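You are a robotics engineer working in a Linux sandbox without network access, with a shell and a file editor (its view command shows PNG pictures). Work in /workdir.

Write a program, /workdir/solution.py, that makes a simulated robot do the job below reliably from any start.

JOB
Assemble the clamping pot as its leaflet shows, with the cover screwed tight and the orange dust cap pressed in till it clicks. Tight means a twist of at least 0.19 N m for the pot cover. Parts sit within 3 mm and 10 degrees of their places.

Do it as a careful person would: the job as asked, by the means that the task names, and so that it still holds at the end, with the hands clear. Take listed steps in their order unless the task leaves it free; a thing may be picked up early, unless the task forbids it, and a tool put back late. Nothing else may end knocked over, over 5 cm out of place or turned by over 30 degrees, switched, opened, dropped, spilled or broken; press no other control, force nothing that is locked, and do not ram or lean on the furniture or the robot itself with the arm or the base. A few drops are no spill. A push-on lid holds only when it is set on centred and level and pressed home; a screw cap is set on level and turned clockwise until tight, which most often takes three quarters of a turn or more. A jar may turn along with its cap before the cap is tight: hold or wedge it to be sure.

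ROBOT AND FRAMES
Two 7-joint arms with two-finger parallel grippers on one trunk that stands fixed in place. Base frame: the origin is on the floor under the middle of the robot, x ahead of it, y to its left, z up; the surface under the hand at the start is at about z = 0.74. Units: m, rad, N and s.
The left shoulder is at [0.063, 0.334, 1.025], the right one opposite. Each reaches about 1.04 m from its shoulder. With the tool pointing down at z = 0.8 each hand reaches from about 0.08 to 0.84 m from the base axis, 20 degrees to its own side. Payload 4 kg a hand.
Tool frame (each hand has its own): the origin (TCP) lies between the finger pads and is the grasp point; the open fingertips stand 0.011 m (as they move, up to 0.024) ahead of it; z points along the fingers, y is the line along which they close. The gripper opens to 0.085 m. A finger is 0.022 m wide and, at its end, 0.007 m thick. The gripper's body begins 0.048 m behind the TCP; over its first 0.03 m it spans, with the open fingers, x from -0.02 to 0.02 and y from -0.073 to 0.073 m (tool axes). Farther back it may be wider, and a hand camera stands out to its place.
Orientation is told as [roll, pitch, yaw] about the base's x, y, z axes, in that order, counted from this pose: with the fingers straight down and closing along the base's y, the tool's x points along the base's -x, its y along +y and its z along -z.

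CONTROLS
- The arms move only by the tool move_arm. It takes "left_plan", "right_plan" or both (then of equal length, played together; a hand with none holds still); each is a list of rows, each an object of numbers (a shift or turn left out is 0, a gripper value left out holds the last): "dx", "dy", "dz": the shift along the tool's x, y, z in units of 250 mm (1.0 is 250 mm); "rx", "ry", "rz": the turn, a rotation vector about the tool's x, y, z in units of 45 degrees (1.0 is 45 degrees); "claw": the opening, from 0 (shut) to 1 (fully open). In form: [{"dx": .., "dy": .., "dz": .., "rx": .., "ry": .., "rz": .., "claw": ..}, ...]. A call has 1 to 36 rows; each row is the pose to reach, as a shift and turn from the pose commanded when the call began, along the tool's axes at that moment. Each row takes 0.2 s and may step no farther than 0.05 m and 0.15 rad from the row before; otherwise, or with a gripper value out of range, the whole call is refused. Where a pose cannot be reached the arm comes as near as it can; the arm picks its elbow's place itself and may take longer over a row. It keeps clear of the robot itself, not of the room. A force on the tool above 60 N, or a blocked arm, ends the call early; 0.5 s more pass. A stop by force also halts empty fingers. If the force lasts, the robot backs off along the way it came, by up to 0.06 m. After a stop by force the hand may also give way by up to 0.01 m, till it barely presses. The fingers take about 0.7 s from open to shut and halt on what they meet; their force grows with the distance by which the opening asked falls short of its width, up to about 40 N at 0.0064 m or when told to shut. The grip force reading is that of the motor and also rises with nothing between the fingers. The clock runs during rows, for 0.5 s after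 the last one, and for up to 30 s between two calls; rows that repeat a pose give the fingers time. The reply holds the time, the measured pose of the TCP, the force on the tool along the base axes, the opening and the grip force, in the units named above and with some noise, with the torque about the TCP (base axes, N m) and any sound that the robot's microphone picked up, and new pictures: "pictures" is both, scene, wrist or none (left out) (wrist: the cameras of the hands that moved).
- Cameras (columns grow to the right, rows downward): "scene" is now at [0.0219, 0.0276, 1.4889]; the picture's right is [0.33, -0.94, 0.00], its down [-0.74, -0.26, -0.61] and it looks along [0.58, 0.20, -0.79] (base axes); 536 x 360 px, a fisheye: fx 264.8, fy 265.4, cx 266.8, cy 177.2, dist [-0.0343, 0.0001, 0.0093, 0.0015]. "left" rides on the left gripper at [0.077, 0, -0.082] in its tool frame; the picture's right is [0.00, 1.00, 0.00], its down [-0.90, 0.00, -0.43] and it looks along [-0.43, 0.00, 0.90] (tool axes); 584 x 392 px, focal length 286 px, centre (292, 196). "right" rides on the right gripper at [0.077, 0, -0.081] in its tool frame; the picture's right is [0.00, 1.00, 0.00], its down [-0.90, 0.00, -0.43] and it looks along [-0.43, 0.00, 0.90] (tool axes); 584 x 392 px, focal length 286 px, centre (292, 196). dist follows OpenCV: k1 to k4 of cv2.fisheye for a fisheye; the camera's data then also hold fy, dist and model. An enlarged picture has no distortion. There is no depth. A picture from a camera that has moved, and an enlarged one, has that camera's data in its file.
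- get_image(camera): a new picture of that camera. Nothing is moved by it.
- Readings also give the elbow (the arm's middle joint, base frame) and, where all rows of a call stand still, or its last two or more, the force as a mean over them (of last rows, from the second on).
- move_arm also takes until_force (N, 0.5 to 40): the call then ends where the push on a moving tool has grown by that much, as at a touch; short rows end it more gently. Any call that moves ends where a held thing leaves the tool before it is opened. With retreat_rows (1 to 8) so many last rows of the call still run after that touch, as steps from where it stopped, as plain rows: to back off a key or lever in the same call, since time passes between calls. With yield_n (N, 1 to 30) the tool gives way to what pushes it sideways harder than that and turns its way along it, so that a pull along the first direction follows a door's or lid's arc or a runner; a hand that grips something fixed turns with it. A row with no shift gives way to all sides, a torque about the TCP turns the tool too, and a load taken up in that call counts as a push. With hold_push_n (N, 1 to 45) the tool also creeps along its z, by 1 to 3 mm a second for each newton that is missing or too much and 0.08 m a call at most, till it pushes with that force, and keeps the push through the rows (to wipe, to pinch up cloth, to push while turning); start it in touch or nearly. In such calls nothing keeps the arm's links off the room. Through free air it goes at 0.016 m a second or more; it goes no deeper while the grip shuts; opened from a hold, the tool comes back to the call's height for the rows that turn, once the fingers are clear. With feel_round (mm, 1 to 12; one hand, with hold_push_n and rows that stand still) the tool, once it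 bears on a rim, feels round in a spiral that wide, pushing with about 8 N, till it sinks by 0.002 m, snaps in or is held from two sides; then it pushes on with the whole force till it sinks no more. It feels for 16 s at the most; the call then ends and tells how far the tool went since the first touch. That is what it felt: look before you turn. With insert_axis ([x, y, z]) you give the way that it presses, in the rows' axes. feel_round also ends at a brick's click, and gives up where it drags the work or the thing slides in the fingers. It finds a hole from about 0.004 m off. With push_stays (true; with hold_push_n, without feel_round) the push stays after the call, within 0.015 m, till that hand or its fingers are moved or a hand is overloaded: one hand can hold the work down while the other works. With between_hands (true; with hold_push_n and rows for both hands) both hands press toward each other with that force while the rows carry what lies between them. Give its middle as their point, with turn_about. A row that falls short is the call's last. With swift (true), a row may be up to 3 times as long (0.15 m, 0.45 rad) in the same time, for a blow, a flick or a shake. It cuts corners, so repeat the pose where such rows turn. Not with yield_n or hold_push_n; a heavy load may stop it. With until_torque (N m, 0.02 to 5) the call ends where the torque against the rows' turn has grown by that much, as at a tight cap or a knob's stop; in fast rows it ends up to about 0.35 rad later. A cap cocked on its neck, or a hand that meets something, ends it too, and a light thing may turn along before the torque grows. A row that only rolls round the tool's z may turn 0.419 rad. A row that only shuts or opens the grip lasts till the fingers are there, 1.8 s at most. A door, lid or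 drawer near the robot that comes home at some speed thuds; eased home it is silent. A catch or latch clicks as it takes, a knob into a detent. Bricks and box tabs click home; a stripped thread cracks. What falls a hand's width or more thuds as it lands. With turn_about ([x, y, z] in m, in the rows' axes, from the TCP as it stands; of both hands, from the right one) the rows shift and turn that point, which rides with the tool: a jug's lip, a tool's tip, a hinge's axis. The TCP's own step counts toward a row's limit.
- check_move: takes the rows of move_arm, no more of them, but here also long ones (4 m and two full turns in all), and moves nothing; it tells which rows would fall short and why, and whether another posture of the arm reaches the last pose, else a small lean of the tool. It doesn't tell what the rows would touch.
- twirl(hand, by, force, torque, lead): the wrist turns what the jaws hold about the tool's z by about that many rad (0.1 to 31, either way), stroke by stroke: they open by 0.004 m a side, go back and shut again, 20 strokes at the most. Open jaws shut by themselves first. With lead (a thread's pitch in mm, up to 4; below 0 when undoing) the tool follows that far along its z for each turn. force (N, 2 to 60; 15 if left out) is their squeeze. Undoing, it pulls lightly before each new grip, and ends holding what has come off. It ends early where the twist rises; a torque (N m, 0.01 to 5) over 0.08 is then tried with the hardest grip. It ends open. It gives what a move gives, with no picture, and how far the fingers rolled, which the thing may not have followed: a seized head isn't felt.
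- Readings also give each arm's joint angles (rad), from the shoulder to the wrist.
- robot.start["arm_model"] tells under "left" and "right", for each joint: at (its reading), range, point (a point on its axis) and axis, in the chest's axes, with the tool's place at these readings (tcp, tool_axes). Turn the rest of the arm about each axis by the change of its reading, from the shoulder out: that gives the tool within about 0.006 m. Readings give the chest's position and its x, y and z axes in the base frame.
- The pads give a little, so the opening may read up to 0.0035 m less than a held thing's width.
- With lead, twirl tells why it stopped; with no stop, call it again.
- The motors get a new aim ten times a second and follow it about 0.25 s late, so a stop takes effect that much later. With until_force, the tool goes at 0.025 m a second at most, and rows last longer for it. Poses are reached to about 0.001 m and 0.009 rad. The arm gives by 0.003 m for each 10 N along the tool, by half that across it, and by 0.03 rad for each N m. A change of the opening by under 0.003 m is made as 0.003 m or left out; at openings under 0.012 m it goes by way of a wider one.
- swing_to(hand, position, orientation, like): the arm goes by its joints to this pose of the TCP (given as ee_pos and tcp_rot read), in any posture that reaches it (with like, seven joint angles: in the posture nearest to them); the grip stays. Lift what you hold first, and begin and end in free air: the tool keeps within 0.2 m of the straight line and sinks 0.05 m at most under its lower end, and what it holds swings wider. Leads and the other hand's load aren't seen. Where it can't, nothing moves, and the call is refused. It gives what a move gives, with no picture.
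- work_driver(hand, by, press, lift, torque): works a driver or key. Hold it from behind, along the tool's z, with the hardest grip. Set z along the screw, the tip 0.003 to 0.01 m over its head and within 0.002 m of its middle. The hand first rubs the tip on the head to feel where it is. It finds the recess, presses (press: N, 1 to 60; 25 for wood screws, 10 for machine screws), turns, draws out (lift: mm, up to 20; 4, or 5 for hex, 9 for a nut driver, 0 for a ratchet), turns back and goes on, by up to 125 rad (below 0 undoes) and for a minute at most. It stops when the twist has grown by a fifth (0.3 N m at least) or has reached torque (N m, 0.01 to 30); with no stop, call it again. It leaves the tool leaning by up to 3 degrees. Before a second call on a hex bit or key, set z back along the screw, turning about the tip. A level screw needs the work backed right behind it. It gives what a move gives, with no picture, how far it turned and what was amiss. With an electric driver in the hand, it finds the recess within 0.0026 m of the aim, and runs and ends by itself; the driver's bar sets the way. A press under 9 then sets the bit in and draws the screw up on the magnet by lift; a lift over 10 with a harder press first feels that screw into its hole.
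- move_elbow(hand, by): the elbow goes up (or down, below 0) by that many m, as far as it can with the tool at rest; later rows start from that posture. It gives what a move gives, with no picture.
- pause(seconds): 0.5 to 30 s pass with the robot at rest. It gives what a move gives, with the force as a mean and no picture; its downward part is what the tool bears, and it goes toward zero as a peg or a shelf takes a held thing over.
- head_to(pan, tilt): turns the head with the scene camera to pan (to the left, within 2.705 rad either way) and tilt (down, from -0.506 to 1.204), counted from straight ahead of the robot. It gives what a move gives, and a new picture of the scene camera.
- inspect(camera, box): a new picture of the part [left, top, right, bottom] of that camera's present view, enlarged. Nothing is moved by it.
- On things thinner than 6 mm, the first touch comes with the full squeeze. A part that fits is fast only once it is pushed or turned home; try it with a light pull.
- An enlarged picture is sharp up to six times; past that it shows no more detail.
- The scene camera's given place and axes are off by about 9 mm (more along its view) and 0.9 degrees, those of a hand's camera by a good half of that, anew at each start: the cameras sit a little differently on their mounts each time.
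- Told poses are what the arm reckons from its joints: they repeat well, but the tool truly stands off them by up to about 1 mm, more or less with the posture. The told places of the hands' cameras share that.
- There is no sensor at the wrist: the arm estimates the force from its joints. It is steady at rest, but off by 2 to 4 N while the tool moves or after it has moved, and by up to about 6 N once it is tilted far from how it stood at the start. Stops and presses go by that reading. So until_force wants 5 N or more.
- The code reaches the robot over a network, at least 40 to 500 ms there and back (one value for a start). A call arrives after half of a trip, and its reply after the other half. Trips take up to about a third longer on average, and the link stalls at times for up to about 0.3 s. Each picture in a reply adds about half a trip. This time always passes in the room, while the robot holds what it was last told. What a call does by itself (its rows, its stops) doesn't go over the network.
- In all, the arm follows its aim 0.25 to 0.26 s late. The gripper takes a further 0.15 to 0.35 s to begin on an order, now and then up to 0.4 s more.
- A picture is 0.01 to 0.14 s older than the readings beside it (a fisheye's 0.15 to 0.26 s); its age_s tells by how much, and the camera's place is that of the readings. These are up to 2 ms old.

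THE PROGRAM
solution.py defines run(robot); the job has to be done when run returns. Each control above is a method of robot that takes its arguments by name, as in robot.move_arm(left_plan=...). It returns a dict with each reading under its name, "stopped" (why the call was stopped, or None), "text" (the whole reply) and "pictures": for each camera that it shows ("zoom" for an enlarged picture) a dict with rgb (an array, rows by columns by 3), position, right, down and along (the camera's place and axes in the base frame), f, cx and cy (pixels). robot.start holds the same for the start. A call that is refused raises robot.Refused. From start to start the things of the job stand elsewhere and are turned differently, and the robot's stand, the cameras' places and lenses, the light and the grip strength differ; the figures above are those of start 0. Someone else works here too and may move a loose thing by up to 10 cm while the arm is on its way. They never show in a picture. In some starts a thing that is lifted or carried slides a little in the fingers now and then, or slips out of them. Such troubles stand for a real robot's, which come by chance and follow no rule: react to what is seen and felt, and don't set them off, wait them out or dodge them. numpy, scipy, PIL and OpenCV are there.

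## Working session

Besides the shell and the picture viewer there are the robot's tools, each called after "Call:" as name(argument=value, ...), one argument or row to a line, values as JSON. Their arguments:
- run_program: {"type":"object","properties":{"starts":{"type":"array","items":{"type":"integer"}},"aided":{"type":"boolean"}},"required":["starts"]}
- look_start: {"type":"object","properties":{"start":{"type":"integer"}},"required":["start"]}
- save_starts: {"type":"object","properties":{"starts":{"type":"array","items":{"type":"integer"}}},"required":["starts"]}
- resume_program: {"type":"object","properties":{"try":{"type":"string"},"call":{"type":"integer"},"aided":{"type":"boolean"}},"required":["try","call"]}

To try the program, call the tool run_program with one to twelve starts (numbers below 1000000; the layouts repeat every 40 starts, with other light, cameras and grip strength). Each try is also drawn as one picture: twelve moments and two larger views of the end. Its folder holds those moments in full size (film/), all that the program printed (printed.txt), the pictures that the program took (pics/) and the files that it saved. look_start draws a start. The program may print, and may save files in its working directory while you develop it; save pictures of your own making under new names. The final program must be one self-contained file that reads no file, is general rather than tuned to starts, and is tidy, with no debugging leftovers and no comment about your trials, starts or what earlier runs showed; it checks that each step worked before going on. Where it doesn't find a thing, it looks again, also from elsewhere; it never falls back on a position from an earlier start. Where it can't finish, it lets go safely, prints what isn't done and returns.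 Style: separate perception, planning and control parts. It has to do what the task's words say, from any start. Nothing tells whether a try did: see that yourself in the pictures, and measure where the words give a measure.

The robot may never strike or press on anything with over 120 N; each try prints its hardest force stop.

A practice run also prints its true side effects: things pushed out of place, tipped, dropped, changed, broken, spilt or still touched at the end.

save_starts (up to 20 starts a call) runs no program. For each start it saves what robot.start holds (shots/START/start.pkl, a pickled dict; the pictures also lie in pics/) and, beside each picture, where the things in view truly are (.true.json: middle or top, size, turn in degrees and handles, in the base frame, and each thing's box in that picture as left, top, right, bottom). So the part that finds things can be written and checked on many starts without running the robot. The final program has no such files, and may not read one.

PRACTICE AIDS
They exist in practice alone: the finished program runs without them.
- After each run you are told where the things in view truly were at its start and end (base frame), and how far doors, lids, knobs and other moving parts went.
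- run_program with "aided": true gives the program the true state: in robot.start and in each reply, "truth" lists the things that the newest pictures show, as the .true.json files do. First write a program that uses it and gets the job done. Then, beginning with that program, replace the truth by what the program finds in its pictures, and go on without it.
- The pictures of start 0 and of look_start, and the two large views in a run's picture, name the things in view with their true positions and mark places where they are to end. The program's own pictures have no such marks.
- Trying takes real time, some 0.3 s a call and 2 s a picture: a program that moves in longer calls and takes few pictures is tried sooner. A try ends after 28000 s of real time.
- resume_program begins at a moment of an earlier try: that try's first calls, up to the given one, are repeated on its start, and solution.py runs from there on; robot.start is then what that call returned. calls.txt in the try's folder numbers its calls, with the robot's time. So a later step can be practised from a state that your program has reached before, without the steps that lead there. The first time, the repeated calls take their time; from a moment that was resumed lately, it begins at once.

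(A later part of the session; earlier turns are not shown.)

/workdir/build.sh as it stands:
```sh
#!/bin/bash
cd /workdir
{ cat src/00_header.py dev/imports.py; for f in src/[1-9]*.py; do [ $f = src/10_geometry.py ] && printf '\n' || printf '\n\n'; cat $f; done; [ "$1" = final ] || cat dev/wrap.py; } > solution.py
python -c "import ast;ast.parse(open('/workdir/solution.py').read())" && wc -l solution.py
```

View /workdir/v/a.png

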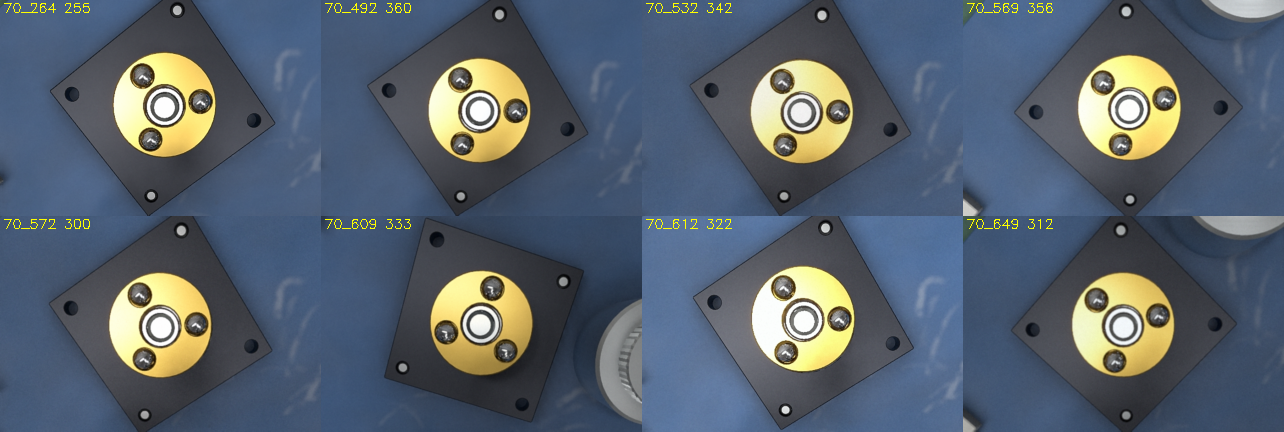

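```bash
cd /workdir && cat src/00_header.py dev/imports.py src/10_geometry.py src/15_kit.py
```

```text
"""Assembles the clamping pot: four springs, piston, cage, three balls, cover and dust cap.

The head camera finds the kit's board. Each hand's camera is then calibrated on the pot's
base, finds the parts, measures each one just before it is gripped and again in the fingers,
and checks it once it is in place. Grips and ways are planned against a model of the bench.
"""

from contextlib import suppress
from functools import cache, cached_property, partial
from itertools import product
from typing import Callable, NamedTuple

import cv2
import numpy as np
from scipy.spatial.transform import Rotation
# ======================================================================================
# Geometry
# ======================================================================================

UP = np.array([0.0, 0.0, 1.0])
POINTING_DOWN = np.diag([-1.0, 1.0, -1.0])


def turn(vector):
    """Rotation matrix of a rotation vector."""
    return cv2.Rodrigues(np.array(vector, float))[0]


def wrap(angle, period=2 * np.pi):
    return (angle + period / 2) % period - period / 2


def unit(vector):
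    return np.asarray(vector, float) / (np.linalg.norm(vector, axis=-1, keepdims=True) + 1e-12)


def heading(angle):
    return np.array([np.cos(angle), np.sin(angle), 0.0])


def bearing(vector):
    return float(np.arctan2(vector[1], vector[0]))


def gap(a, b):
    """Distance of two points as seen from above."""
    return float(np.hypot(a[0] - b[0], a[1] - b[1]))


def cross(a, b):
    return np.array([a[1] * b[2] - a[2] * b[1], a[2] * b[0] - a[0] * b[2], a[0] * b[1] - a[1] * b[0]])


def arc_between(a, b):
    """Rotation vector of the shortest turn from direction a to direction b."""
    across = cross(a, b)
    return unit(across) * np.arctan2(np.linalg.norm(across), np.dot(a, b))


def angle_between(axes, other):
    """Angle of the turn from one set of axes to another."""
    return float(np.arccos(min(1.0, max(-1.0, (np.sum(axes * other) - 1) / 2))))


def attitude(yaw, pitch=0.0):
    """Tool axes; the camera looks towards `yaw`, and a positive pitch lifts its side."""
    return turn([0, 0, yaw]) @ turn([0, pitch, 0]) @ POINTING_DOWN


def tipped(tilt, yaw):
    """Axes whose z leans from the vertical towards `yaw`."""
    return turn(tilt * heading(yaw + np.pi / 2))


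def lean_and_yaw(axes):
    """Splits tool axes into a lean from the vertical (rotation vector) and a yaw."""
    lean = arc_between(-UP, axes[:, 2])
    return lean, bearing((turn(-lean) @ axes @ POINTING_DOWN)[:, 0])


class Pose:
    """A rigid placement: origin p and axes R."""

    def __init__(self, p=(0.0, 0.0, 0.0), R=None):
        self.p = np.array(p, float)
        self.R = np.eye(3) if R is None else np.array(R, float)

    def __matmul__(self, other):
        return Pose(self.p + self.R @ other.p, self.R @ other.R)

    def inverse(self):
        return Pose(-self.R.T @ self.p, self.R.T)

    def apply(self, points):
        return np.asarray(points, float) @ self.R.T + self.p

    def local(self, points):
        return (np.asarray(points, float) - self.p) @ self.R

    def shifted(self, by):
        return Pose(self.p + by, self.R)

    def raised(self, by):
        return self.shifted(UP * by)

    def at_height(self, z):
        return self.raised(z - self.p[2])

    @property
    def axis(self):
        return self.R[:, 2]

    @property
    def yaw(self):
        return bearing(self.R[:, 0])

    @property
    def tilt(self):
        """Angle between the z axis and the vertical, whichever way it points."""
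        return float(np.arccos(min(1.0, abs(self.R[2, 2]))))


# ======================================================================================
# The kit: shapes and measures
# ======================================================================================

MM = 0.001
TABLE_TOP = 0.740
BOARD_TOP = TABLE_TOP + 8 * MM
LEAFLET_WIDTH, LEAFLET_HEIGHT = 0.43, 0.265


class Prism(NamedTuple):
    """An upright box with rounded corners; with no half sides it is a cylinder."""

    low: float
    high: float
    radius: float = 0.0
    half: tuple = (0.0, 0.0)
    at: tuple = (0.0, 0.0)
    yaw: float = 0.0

    def aside(self, points):
        """Signed distance of points from the prism as seen from above."""
        x, y = points[..., 0] - self.at[0], points[..., 1] - self.at[1]
        cos, sin = np.cos(self.yaw), np.sin(self.yaw)
        u, v = abs(cos * x + sin * y) - self.half[0], abs(cos * y - sin * x) - self.half[1]
        outside = np.hypot(np.maximum(u, 0), np.maximum(v, 0))
        return outside + np.minimum(np.maximum(u, v), 0) - self.radius

    def holds(self, points, depth):
        z = points[..., 2]
        return (self.aside(points) < -depth) & (z > self.low + depth) & (z < self.high - depth)

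    def placed(self, pose):
        """An upright prism round this one, once it is moved to the pose (exact if that is level)."""
        ends = pose.apply([[*self.at, self.low], [*self.at, self.high]])
        sag = self.radius * np.sin(pose.tilt)
        heights = ends[:, 2].min() - sag, ends[:, 2].max() + sag
        middle = tuple(ends[:, :2].mean(0))
        if pose.tilt < 0.01:
            return Prism(*heights, self.radius, self.half, middle, self.yaw + pose.yaw)
        rounding = self.radius * np.cos(pose.tilt)
        half = gap(*ends) / 2, self.radius - rounding
        return Prism(*heights, rounding, half, middle, bearing(pose.axis))


def cylinder(radius, low, high, at=(0, 0)):
    """A cylinder from measures in mm."""
    return Prism(low * MM, high * MM, radius * MM, at=(at[0] * MM, at[1] * MM))


def box(half, low, high, at=(0, 0)):
    """A box from measures in mm."""
    return Prism(low * MM, high * MM, 0.0, (half[0] * MM, half[1] * MM), (at[0] * MM, at[1] * MM))


def circle(radius, z, at=(0, 0)):
    """Points and tangents along a circular edge, from measures in mm."""
    angles = np.linspace(0, 2 * np.pi, 24 + int(1.4 * radius), endpoint=False)
    outward = np.stack([np.cos(angles), np.sin(angles), 0 * angles], axis=1)
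    return np.stack([(radius * outward + [*at, z]) * MM, np.cross(UP, outward)])


def rectangle(half, z, at=(0, 0), per_side=16):
    """Points and tangents along the edges of a level rectangle, from measures in mm."""
    corners = np.array([(1, 1, 0), (-1, 1, 0), (-1, -1, 0), (1, -1, 0)]) * [*half, 0] + [*at, z]
    sides = [np.linspace(corners[k - 1], corners[k], per_side, endpoint=False) * MM for k in range(4)]
    return np.hstack([np.stack([side, unit(np.gradient(side, axis=0))]) for side in sides])


class Shape:
    """A solid body, the hollows in it, and the sharp edges that a camera can find on it."""

    def __init__(self, body, edges, hollows=()):
        self.body, self.edges, self.hollows = body, np.hstack(edges), hollows

    def edges_from(self, eye, up):
        return self.edges

    def outline(self, pose, eye):
        """Points and tangents of the edges that can be seen from `eye`, in the shape's axes."""
        eye = pose.local(eye)
        edges = self.edges_from(eye, UP @ pose.R)
        steps = np.array([1, 2, 4, 7, 10, 14, 19, 25, 35]) * MM
        sight = edges[0] + steps[:, None, None] * unit(eye - edges[0])
        hidden = np.any([prism.holds(sight, 0.15 * MM) for prism in self.body], axis=(0, 1))
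        return edges[:, ~hidden]


class Part(Shape):
    """A loose, round part. Its origin is its middle and its z axis is its axis.

    `grip` is its width where it is held (mm). `tips` gives the heights (mm) at which the
    fingertips may stand on it, each with a cost for how poorly they then hold.
    """

    def __init__(self, name, body, edges, grip, tips, hollows=()):
        super().__init__(body, edges, hollows)
        self.name, self.grip, self.tips = name, grip * MM, tips
        self.radius = max(prism.radius for prism in body)
        self.half_height = max(prism.high for prism in body)
        self.small = self.radius < 10 * MM
        self.ledge = max((prism.high for prism in body if prism.radius > self.grip / 2 + MM), default=-self.half_height)
        self.rims = [np.vstack([circle(prism.radius / MM, z / MM)[0] for z in prism[:2]]) for prism in body]
        self.surface = np.vstack(self.rims)

    def stance(self, axes):
        """The height of the middle over a level support, for the part turned like this."""
        return -float((self.surface @ axes[2]).min())


class Ball(Part):
    """A mirror ball. Its edges are its contour and the image of the horizon on it."""

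    def edges_from(self, eye, up):
        sight = unit(eye)
        ring = self.edges[0] / self.radius
        contour = ring @ turn(arc_between(UP, sight)).T
        horizon = unit(sight + ring @ turn(arc_between(UP, up)).T - 0.15 * up)
        loops = [np.stack([loop, np.roll(loop, 1, 0) - np.roll(loop, -1, 0)]) for loop in (contour, horizon)]
        return np.hstack(loops) * self.radius

    def outline(self, pose, eye):
        return self.edges_from(pose.local(eye), UP @ pose.R)


CORNERS = np.array([(1, 1), (-1, 1), (-1, -1), (1, -1)])
SPRING_POCKETS = 15 * CORNERS
BALL_POCKETS = [20.1 * heading(k * 2 * np.pi / 3)[:2] for k in range(3)]
PINS = 44 * CORNERS[1::2]
RACKS = [((17, 87.5), (45, 212.5)), ((13, 65), (-5, 215)), ((20, 20), (-85, -150))]

# The base and the board share their origin: the middle of the base's underside.
BASE = Shape(
    body=[box((55, 55), 0, 11.5), cylinder(33, 11, 21), cylinder(31.4, 11, 22), cylinder(7.5, 22, 46.5),
          cylinder(6, 22, 48)],
    edges=[rectangle((55, 55), 0.3), rectangle((55.1, 55.1), 11.2), circle(31.4, 22.2), circle(6, 48),
           *(circle(7, 21.9, at) for at in SPRING_POCKETS), *(circle(3, 11.4, at) for at in PINS)],
    hollows=[cylinder(7, 13, 22, at) for at in SPRING_POCKETS],
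)
BOARD_SLAB = box((149, 339), -8, 0, (-30, 0))
BOARD = Shape(
    body=[BOARD_SLAB, *(box(half, 0, 12, at) for half, at in RACKS)],
    edges=[rectangle(half, 11.9, at) for half, at in RACKS],
    hollows=[*(cylinder(7, 4, 12, (45, 145 + 45 * k)) for k in range(4)),
             *(cylinder(6, 8, 12, (-5, 170 + 45 * k)) for k in range(3)), cylinder(10.6, 4, 12, (-85, -150))],
)

SPRING = Part(
    "spring", [cylinder(6, -11, 11)],
    [circle(5.95, 9.5), circle(5.95, -9.5), circle(5.2, 11), circle(5.2, -11)],
    grip=12, tips={2.5: 0, 4.5: 1.5, 6.5: 4},
)
PISTON = Part(
    "piston", [cylinder(28.3, -8.5, 2.4), cylinder(11.2, 2, 7.5), cylinder(10.2, 2, 8.5)],
    [circle(28.35, 2.5), circle(8.25, 8.5), circle(10.25, 8.6), circle(11.3, 3)],
    grip=56, tips={-6: 0, -4: 1.2, -2.5: 3},
)
CAGE = Part(
    "cage", [cylinder(28.8, -5.5, 4.9), cylinder(28.3, -5.5, 5.5)],
    [circle(28.4, 5.5), circle(11.9, 5.5), *(circle(6.8, 5.5, at) for at in BALL_POCKETS)],
    grip=58, tips={-3: 0, -0.5: 1.2, 1.5: 3}, hollows=[cylinder(6.8, -1.5, 5.5, at) for at in BALL_POCKETS],
)
BALL = Ball("ball", [cylinder(6, -6, 6)], [circle(6, 0)], grip=12, tips={-3: 0, -4.5: 1})
COVER = Part(
    "cover", [cylinder(38, -35, 19), cylinder(36, -35, 21), cylinder(24.9, 21, 35)],
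    [circle(10.2, 35.2), circle(24.9, 35.2), circle(36.1, 21.2), circle(38.1, 18.8)],
    grip=51.5, tips={23.5: 0, 26: 1.5},
)
CAP = Part(
    "dust cap", [cylinder(8.7, -11.5, 0), cylinder(10, -9.7, 11.5), cylinder(11, -1, 10.5), cylinder(15, -3, -0.5)],
    [circle(10, 12), circle(11, 10.5), circle(15, -0.4), circle(15.15, -2.8), circle(10, -9.7)],
    grip=22, tips={2: 0, 4: 1.5},
)
# The angles from upright at which a part rests once it has fallen over.
FALLEN_TILTS = {SPRING: [np.radians(90)], CAP: [np.radians(53), np.radians(110)]}

# Where the middles of the parts belong (m): in the base's axes, the balls in the cage's.
SPRING_SEATS = [Pose(np.r_[at, 24] * MM) for at in SPRING_POCKETS]
PISTON_SEAT = Pose([0, 0, 43.5 * MM])
CAGE_SEAT = Pose([0, 0, 51.5 * MM])
BALL_SEATS = [Pose(np.r_[at, 4.5] * MM) for at in BALL_POCKETS]
COVER_SET_ON = Pose([0, 0, 52 * MM])
COVER_SEAT = Pose([0, 0, 47 * MM])
CAP_SET_IN = Pose([0, 0, 87 * MM])
CAP_SEAT = Pose([0, 0, 85.5 * MM])
THREAD_PITCH_MM = 1.5
```

```bash
cd /workdir && ls -d runs/*_start5 runs/*_start45 runs/*_start245 runs/*_start205 2>/dev/null; head -c 1500 dev/e9.py; echo; head -c 1500 dev/e10.py; echo; head -c 1500 dev/e11.py; echo; head -c 1500 dev/e12.py
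```

```text
runs/011_start5
runs/015_start5
runs/016_start5
runs/019_start5
runs/020_start5
runs/021_start5
runs/035_start5
runs/036_start5
runs/037_start5
runs/038_start5
runs/039_start5
runs/040_start5
runs/041_start5
runs/042_start5
runs/043_start45
runs/044_start45
runs/045_start5
runs/046_start5
runs/047_start5
runs/048_start5
runs/050_start5
runs/051_start5

def _run(robot):
    job=Job(robot); job.prepare()
    B=_STATE['B']; off=np.r_[(B-job.bench.base.p)[:2],0]
    job.use(job.arms[1]); arm=job.arm
    seen=min((s for s in job.bench.loose if s.part is BALL),key=lambda s:gap(s.pose.p,[.666,.284]))
    m=plan_set_aside(job.bench,[arm],seen,grips_from_above); job.look_down(seen.pose.p,BALL)
    job.travel(m.pick.raised(.04),.022); job.take(m); job.put(m); P=[m.goal.p]; job.bench.loose=[s for s in job.bench.loose if gap(s.pose.p,P[0])>.02]
    def loc():
        v=arm.look(P[0],0.12); t=min((t for t in v.rec['truth'] if t['name']=='steel ball'),key=lambda t:gap(t['centre'],P[0])); P[0]=t['centre']-off; P[0][2]=.754
    for pitch,s,hs in [(0,11,(-1,0,.5,1,1.5,2,2.5)),(50,0.5,(-1,0,.5,1,1.5,2,2.5))]:
        yaw=np.pi-.2; R=attitude(yaw,np.radians(pitch)); dz=0
        T=lambda z:Pose(P[0]+heading(yaw)*s*MM+UP*(z*MM+dz),R)@Pose([11*MM,0,-tip_ahead(.012)])
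        job.travel(T(25),0.022); loc(); arm.go(T(8)); arm.home_in(T(8)); arm.feel_to(T(-16).p[2],.7*MM,6); arm.play([arm.aim]*2)
        dz=arm.pose.p[2]-T(-6).p[2]; _b.print('\np%d touch %.1f'%(pitch,dz*1000),end=' | ')
        for h in hs:
            arm.go(arm.aim.at_height(T(15).p[2]),width=.022); loc(); arm.go(T(8)); arm.home_in(T(8)); arm.go(T(h),.003); arm.home_in(T(h))
            hh=h+(arm.pose.p[2]-T(h).p[2])*1000; w=0
            try:
                arm.set_fingers(0.); w=arm.width; h2=h+(arm.pose.p[2]-T(h).p[2])*1000
                if w>.008: arm.go(arm.aim.raised(.

def _run(robot):
    job=Job(robot); job.prepare()
    B=_STATE['B']; off=np.r_[(B-job.bench.base.p)[:2],0]
    hole=job.bench.base.apply([.045,.145,.012])
    job.use(job.arms[1]); arm=job.arm
    def tr():
        v=arm.look(hole,0.12); t=min((t for t in v.rec['truth'] if t['name']=='steel ball'),key=lambda t:gap(t['centre'],hole))
        b=t['centre']-off-hole; _STATE['out']=np.linalg.norm(b)>.006
        return 'b%s/%s'%(_r(b,0),t['tilt'])
    for yaw,d,beta,roll,st,down,lat in TRIALS:
        u=heading(yaw); R=attitude(yaw,np.radians(beta))@turn([np.radians(roll),0,0]); dz=0
        c=min((np.array([-.011,s*lat*MM,tip_ahead(0)]) for s in (-1,1)),key=lambda c:c@R[2])
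        T=lambda a,z:Pose(hole+u*a*MM+UP*(z+dz)*MM,R)@Pose(-c)
        def E():
            e=arm.pose.apply(c)-hole; return np.array([e@u*1000,e[2]*1000-dz])
        try:
            job.travel(T(-11,15),0.); arm.go(T(-11,5)); arm.home_in(T(-11,5)); arm.feel_to(T(0,-5).p[2],.7*MM,6); dz=(arm.pose.p[2]-T(0,0).p[2])*1000
            al=np.radians(max(beta,28)); k=np.array([np.cos(al/2),-np.sin(al/2)])*d
            arm.play([T(-11,0)]*2); arm.play(between(arm.reach,arm.aim,T(-6+d,-2.5),1*MM)); arm.play(between(arm.reach,arm.aim,T(-6+d,-down),1.5*MM)+[T(-6+d,-down)]*2,swift=False); F=np.round(arm.read('ft_force')[2])
            e=E(); step=np.array([np.sin(al),1+np.cos(al)]); top=e+2.0*step; piv=top+11.5*k/d
            path=[e+k+h*step for h in np.arange(0,2.01,.1)]+[piv+(11.5-d)*np.array([-np.cos(a),np.sin

def _run(robot):
    job=Job(robot); job.prepare()
    B=_STATE['B']; off=np.r_[(B-job.bench.base.p)[:2],0]
    hole=job.bench.base.apply([.045,.145,.012])
    job.use(job.arms[1]); arm=job.arm
    def tr():
        v=arm.look(hole,0.12); t=min((t for t in v.rec['truth'] if t['name']=='steel ball'),key=lambda t:gap(t['centre'],hole))
        b=t['centre']-off-hole; _STATE['out']=np.linalg.norm(b)>.006
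        return 'b%s/%s'%(_r(b,0),t['tilt'])
    for yaw,d,beta,roll,st,down,lat in TRIALS:
        u=heading(yaw); R=attitude(yaw,np.radians(beta))@turn([np.radians(roll),0,0]); dz=0
        c=min((np.array([-.011,s*lat*MM,tip_ahead(0)]) for s in (-1,1)),key=lambda c:c@R[2])
        T=lambda a,z:Pose(hole+u*a*MM+UP*(z+dz)*MM,R)@Pose(-c)
        def E():
            e=arm.pose.apply(c)-hole; return np.array([e@u*1000,e[2]*1000-dz])
        try:
            job.travel(T(-11,15),0.); arm.go(T(-11,5)); arm.home_in(T(-11,5)); arm.feel_to(T(0,-5).p[2],.7*MM,6); dz=(arm.pose.p[2]-T(0,0).p[2])*1000
            al=np.radians(max(beta,28)); k=np.array([np.cos(al/2),-np.sin(al/2)])*d
            arm.play([T(-11,0)]*2); arm.play(between(arm.reach,arm.aim,T(-6+d,-2.5),1*MM)); arm.play(between(arm.reach,arm.aim,T(-6+d,-down),1.5*MM)+[T(-6+d,-down)]*2,swift=False); F=np.round(arm.read('ft_force')[2])
            e=E(); step=np.array([np.sin(al),1+np.cos(al)]); top=e+2.0*step; piv=top+11.5*k/d
            path=[e+k+h*step for h in np.arange(0,2.01,.1)]+[piv+(11.5-d)*np.array([-np.cos(a),np.sin

def _run(robot):
    job=Job(robot); job.prepare(); job.fit_springs(); job.fit_piston(); job.fit_cage()
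    B=_STATE['B']; off=np.r_[(B-job.bench.base.p)[:2],0]
    seen=min((s for s in job.bench.loose if s.part is BALL),key=lambda s:gap(s.pose.p,[.592,.096]))
    holes=[job.bench.base.apply([.045,.145+.045*k,.012]) for k in range(4)]; hole=min(holes,key=lambda h:gap(h,seen.pose.p))
    solids=job.bench.solids(without=seen)
    def ball(arm):
        v=arm.look(hole,0.08); c=[t for t in v.rec['truth'] if t['name']=='steel ball']
        if not c: return None
        return np.round((min(c,key=lambda t:gap(t['centre'],hole))['centre']-off-hole)*1000,0).tolist()
    HP=hand_points(.02,.011); HP=HP[HP[:,2]<-.005]
    for pitch in PITCH:
        def T(yaw,s,z): # lowest corner z mm over the rack top, s mm beyond the ball
            return Pose(hole-heading(yaw)*s*MM+UP*z*MM,attitude(yaw,np.radians(pitch)))@Pose([11*MM,0,-tip_ahead(.011)])
        opts=[(a.reach.strain(T(y,4,0)),float(clearance(solids,[T(y,4,0)],HP,.012)[0]),a.side,y) for a in job.arms for y in YAWS]
        opts=sorted((o for o in opts if np.isfinite(o[0]) and o[1]>.001),key=lambda o:o[0]-o[1]*1000)
        if not opts: _b.print('p',pitch,'none'); continue
        _,_,side,yaw=opts[0]; arm=[a for a in job.arms if a.side==side][0]; job.use(arm)
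        _b.print('\np',pitch,side,round(np.degrees(yaw)),np.round(opts[0][:2],3))
        try:
          for s,w,press in TRIALS:
            job.travel(T(yaw,s,30),.02);
```

```bash
cd /workdir && cat src/20_vision.py; ./build.sh final; awk 'length>120' solution.py; grep -n "open(\|pickle\|truth\|_LOG" solution.py; cp solution.py /tmp/final_v1.py
```

```text
# ======================================================================================
# Perception: pictures, and fitting shapes to them
# ======================================================================================


class View:
    """One picture, with its colours set right by `gains`, and the camera that took it."""

    def __init__(self, picture, gains=1.0):
        axes = np.array([picture["right"], picture["down"], picture["along"]]).T
        self.camera = Pose(picture["position"], Rotation.from_matrix(axes).as_matrix())
        self.focal = np.array([picture["f"], picture.get("fy", picture["f"])])
        self.middle = np.array([picture["cx"], picture["cy"]]) - 0.5
        self.fisheye = picture.get("dist") if picture.get("model") == "fisheye" else None
        self.rgb = cv2.GaussianBlur(np.minimum(picture["rgb"] * gains, 255).astype(np.float32), (0, 0), 0.7)
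        self.size = np.array(self.rgb.shape[1::-1])

    def pixels(self, seen):
        """Pixels of points given in the camera's own axes."""
        flat = seen[..., :2] / np.maximum(seen[..., 2:], 1e-3)
        if self.fisheye is not None:
            spread = np.linalg.norm(flat, axis=-1, keepdims=True) + 1e-9
            angle = np.arctan(spread)
            flat = flat / spread * angle * np.polyval([*self.fisheye[::-1], 1], angle**2)
        return flat * self.focal + self.middle

    def project(self, points):
        return self.pixels(self.camera.local(points))

    def scale(self, point):
        """Pixels per metre at a point."""
        return self.focal[0] / max(self.camera.local(point)[2], 0.01)

    def contains(self, pixels, margin=0.0):
        return np.all((pixels > margin) & (pixels < self.size - 1 - margin), axis=-1)

    def shows(self, point, radius):
        """Whether a round thing lies wholly in the picture."""
        return bool(self.contains(self.project(point), radius * self.scale(point)))

    @cached_property
    def bright(self):
        """The picture with its dark tones spread out."""
        return 16 * np.sqrt(self.rgb + 2)

    @cached_property
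    def yellow(self):
        return has_colour(self.rgb, YELLOW).astype(np.uint8)

    def silhouette(self, points, margin):
        """A mask of the convex hull of some points, grown by a margin."""
        hull = cv2.convexHull(np.round(self.project(points)).astype(np.int32))
        mask = cv2.fillConvexPoly(np.zeros(self.size[::-1], np.uint8), hull, 1)
        return cv2.polylines(mask, [hull], True, 1, 1 + int(2 * margin * self.scale(points[0])))

    def along_ray(self, point, z):
        """The point at height z that is seen at the same pixel."""
        ray = point - self.camera.p
        return self.camera.p + ray * (z - self.camera.p[2]) / ray[2]

    def ground_point(self, pixel, z):
        flat = (np.asarray(pixel) - self.middle) / self.focal
        return self.along_ray(self.camera.apply([*flat, 1.0]), z)


def sample(image, pixels):
    return cv2.remap(image, pixels.astype(np.float32), None, cv2.INTER_LINEAR, None, cv2.BORDER_REPLICATE)


def tints(rgb):
    """How much redder, and how much bluer, than green the pixels are (log ratios)."""
    red, green, blue = np.moveaxis(np.log(rgb + 10), -1, 0)
    return red - green, blue - green


def has_colour(rgb, colour):
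    (least_red, most_red), (least_blue, most_blue) = colour
    red, blue = tints(rgb)
    return (red > least_red) & (red < most_red) & (blue > least_blue) & (blue < most_blue)


def colour_gains(rgb, true_colour=(1.0, 1.0, 1.0)):
    """The gains that undo a camera's colour cast, from pixels that mostly have a known colour."""
    lit = rgb[rgb[..., 1] > 30].astype(float)
    return true_colour / np.median(lit / lit[:, 1:2], axis=0) if len(lit) else np.ones(3)


BOARD_COLOUR = (0.77, 1.0, 1.34)
# Colours as ranges of the two tints.
YELLOW = (-0.08, 0.42), (-9, -0.42)
BRASS = (-0.1, 0.42), (-9, -0.1)
ORANGE = (0.45, 1.0), (-0.7, -0.1)
RED = (0.35, 9), (-0.3, 0.3)
BLUE = (-9, -0.12), (0.14, 9)
GREY = (-0.15, 0.15), (-0.14, 0.16)


class TopView:
    """A view redrawn as a map of a level plane, with x to the right and y downward."""

    def __init__(self, view, z, step, bounds=None):
        if bounds is None:
            corners = [view.ground_point(view.size * (corner + 1) / 2, z)[:2] for corner in CORNERS]
            corners = np.clip(corners, view.camera.p[:2] - 0.45, view.camera.p[:2] + 0.45)
            bounds = corners.min(0), corners.max(0)
        x, y = np.meshgrid(*(np.arange(low, high, step) for low, high in zip(*bounds)))
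        self.step, self.points = step, np.stack([x, y, np.full_like(x, z)], axis=-1)
        pixels = view.project(self.points)
        self.valid = view.contains(pixels)
        self.rgb = sample(view.rgb, pixels)

    def read(self, image, points):
        """The values of a map at these places."""
        return sample(image.astype(np.float32), (points[..., :2] - self.points[0, 0, :2]) / self.step)

    def spots(self, radius):
        """Offsets (m, as complex numbers) of the pixels round a place."""
        reach = int(radius / self.step) + 2
        line = np.arange(-reach, reach + 1) * self.step
        return line + 1j * line[:, None]

    def mean(self, image, inner, outer):
        """For each place, the mean of a map between two distances from it."""
        distance = abs(self.spots(outer))
        band = (distance >= inner) & (distance <= outer)
        return cv2.filter2D(image.astype(np.float32), -1, band / band.sum())

    def ring_likeness(self, radii, blur):
        """For each place, how much of circles with these radii lies on edges (0 to 1)."""
        tones = cv2.GaussianBlur(self.rgb, (0, 0), 0.8)
        slope = cv2.Sobel(tones, -1, 1, 0) + 1j * cv2.Sobel(tones, -1, 0, 1)
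        field = (slope**2).sum(-1) * self.valid
        size = cv2.GaussianBlur(abs(field), (0, 0), blur / self.step) + 40.0**2
        spots = self.spots(max(radii))
        band = sum(np.exp(-((abs(spots) - radius) / self.step) ** 2) for radius in radii)
        rings = band / band.sum() * np.exp(2j * np.angle(spots))
        return sum(
            cv2.filter2D(cv2.GaussianBlur(part(field), (0, 0), blur / self.step) / size, -1, part(rings))
            for part in (np.real, np.imag)
        )

    def peaks(self, score, least, spacing, most=6):
        """The highest places of a score, best first, no two closer than `spacing`."""
        score, found = np.where(self.valid, score, 0).astype(np.float32), []
        while len(found) < most and score.max() > least:
            row, column = np.unravel_index(score.argmax(), score.shape)
            found.append(self.points[row, column])
            cv2.circle(score, (int(column), int(row)), int(spacing / self.step), 0, -1)
        return found


class Match(NamedTuple):
    """Edge points of a shape, and where a view shows them."""

    view: View
    points: np.ndarray
    pixels: np.ndarray
    normals: np.ndarray
    expected: int

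    def misses(self, seen):
        """Distances (m) of the points from their edges, for a pose in the camera's axes."""
        points = seen.apply(self.points)
        across = ((self.view.pixels(points) - self.pixels) * self.normals).sum(1)
        return across * points[:, 2] / self.view.focal[0]


def match_edges(view, shape, pose, reach):
    """Looks for an edge within `reach` of each visible edge point of the shape."""
    points, tangents = shape.outline(pose, view.camera.p)
    shown = view.contains(view.project(pose.apply(points)), 3)
    points, tangents = points[shown], tangents[shown]
    if not len(points):
        return Match(view, points, np.zeros((0, 2)), np.zeros((0, 2)), 0)
    pixels = view.project(pose.apply(points))
    along = unit(view.project(pose.apply(points + 1e-4 * tangents)) - pixels)
    normals = along @ [[0, 1], [-1, 0]]
    reach = max(reach * view.scale(pose.p), 1.5)
    offsets = np.arange(-reach - 1, reach + 1.01, 0.5)
    lines = pixels[:, None] + offsets[:, None] * normals[:, None]
    profile = np.mean([sample(view.rgb, lines + k * along[:, None]) for k in (-1.5, 0, 1.5)], axis=0)
    steep = np.linalg.norm(profile[:, 2:] - profile[:, :-2], axis=2)
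    before, here, after, offsets = steep[:, :-2], steep[:, 1:-1], steep[:, 2:], offsets[2:-2]
    merit = np.sqrt(here) * ((here >= before) & (here >= after) & (here > 2.5))
    best = np.arange(len(points)), np.argmax(merit * np.exp(-0.5 * (offsets / reach) ** 2), axis=1)
    bend = np.minimum(before[best] - 2 * here[best] + after[best], -1e-6)
    shift = offsets[best[1]] + 0.25 * (before[best] - after[best]) / bend
    found = merit[best] > 0
    return Match(view, points[found], (pixels + shift[:, None] * normals)[found], normals[found], len(points))


def match_hull(view, shape, pose, reach):
    """Compares how far a shape, and the yellow within `reach` of it, extend in each direction."""
    points, normals = shape.edges[0], circle(8, 0)[1, :, :2]
    pixels = view.project(pose.apply(points))
    margin = reach + 2 / view.scale(pose.p)
    blob = cv2.findNonZero(view.yellow & view.silhouette(pose.apply(points), margin))
    if blob is None:
        return Match(view, points[:0], normals[:0], normals[:0], len(normals))
    hull = cv2.convexHull(blob)[:, 0]
    farthest = np.argmax(pixels @ normals.T, axis=0)
    seen = hull[np.argmax(hull @ normals.T, axis=0)]
    beyond = ((seen - pixels[farthest]) * normals).sum(1) / view.scale(pose.p)
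    found = (beyond < reach + 0.7 / view.scale(pose.p)) & (beyond > -2 * reach) & view.contains(seen, 1)
    return Match(view, points[farthest][found], seen[found], normals[found], len(normals))


def match(view, shape, pose, reach):
    return (match_hull if shape is SPRING else match_edges)(view, shape, pose, reach)


def solve(misses, values, spread, tolerance, rounds=3):
    """Robust least squares; each value is drawn towards zero as its `spread` allows."""
    for _ in range(rounds):
        now = misses(values)
        slopes = np.array([misses(values + 1e-6 * step) - now for step in np.eye(len(values))]) / 1e-6
        weighted = slopes * 0.1 / (tolerance**2 + now**2) / (1 + (now / tolerance / 2) ** 2)
        pull = 1 / np.square(spread)
        values = values - np.linalg.solve(weighted @ slopes.T + np.diag(pull), weighted @ now + pull * values)
    return values


def fit_pose(views, shape, guess, spread, reach, axes=np.eye(3)):
    """Moves a shape from a guessed pose until its edges lie on those in the views.

    `spread` tells how unsure the guess is, along and about the given axes. Returns the
    pose and the share of its edges that the worst view confirms.
    """

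    def moved(values):
        return Pose(guess.p + axes @ values[:3], turn(axes @ values[3:]) @ guess.R)

    def misses(values):
        pose = moved(values)
        return np.concatenate([found.misses(found.view.camera.inverse() @ pose) for found in matches])

    values = np.zeros(6)
    for within in np.geomspace(reach, 0.5 * MM, 7):
        matches = [match(view, shape, moved(values), within) for view in views]
        values = solve(misses, values, np.add(spread, 1e-6), within / 3, rounds=2)
    return moved(values), min(agreement(view, shape, moved(values)) for view in views)


def fit_leaning(views, part, guess, spread, reach):
    """Fits a disc that may lean on something. Of equally good fits, the one nearest the guess wins."""
    fits = [fit_pose(views, part, guess, [*spread, tilt, tilt, 0.1], reach) for tilt in (0, 0.15)]
    if 0.2 < max(quality for _, quality in fits) < 0.8:
        leaning = [Pose(guess.p, tipped(0.3, k * np.pi / 3) @ guess.R) for k in range(6)]
        fits += [fit_pose(views, part, pose, [*spread, 0.15, 0.15, 0.1], reach) for pose in leaning]
    return max(fits, key=lambda fit: fit[1] - 0.3 * np.linalg.norm(fit[0].axis - guess.axis))


def agreement(view, shape, pose):
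    """The share of a shape's edges that the view shows where they should be."""
    found = match(view, shape, pose, 0.5 * MM)
    tolerance = (0.4 if shape is SPRING else 0.2) * MM + 0.5 / view.scale(pose.p)
    return np.sum(abs(found.misses(view.camera.inverse() @ pose)) < tolerance) / max(found.expected, 30)
2101 solution.py
1308:def lanes_into_the_open(bench, seen):
1324:    for lane, arm, lean in product(lanes_into_the_open(bench, seen), arms, (0, 0.2, 0.4)):
```

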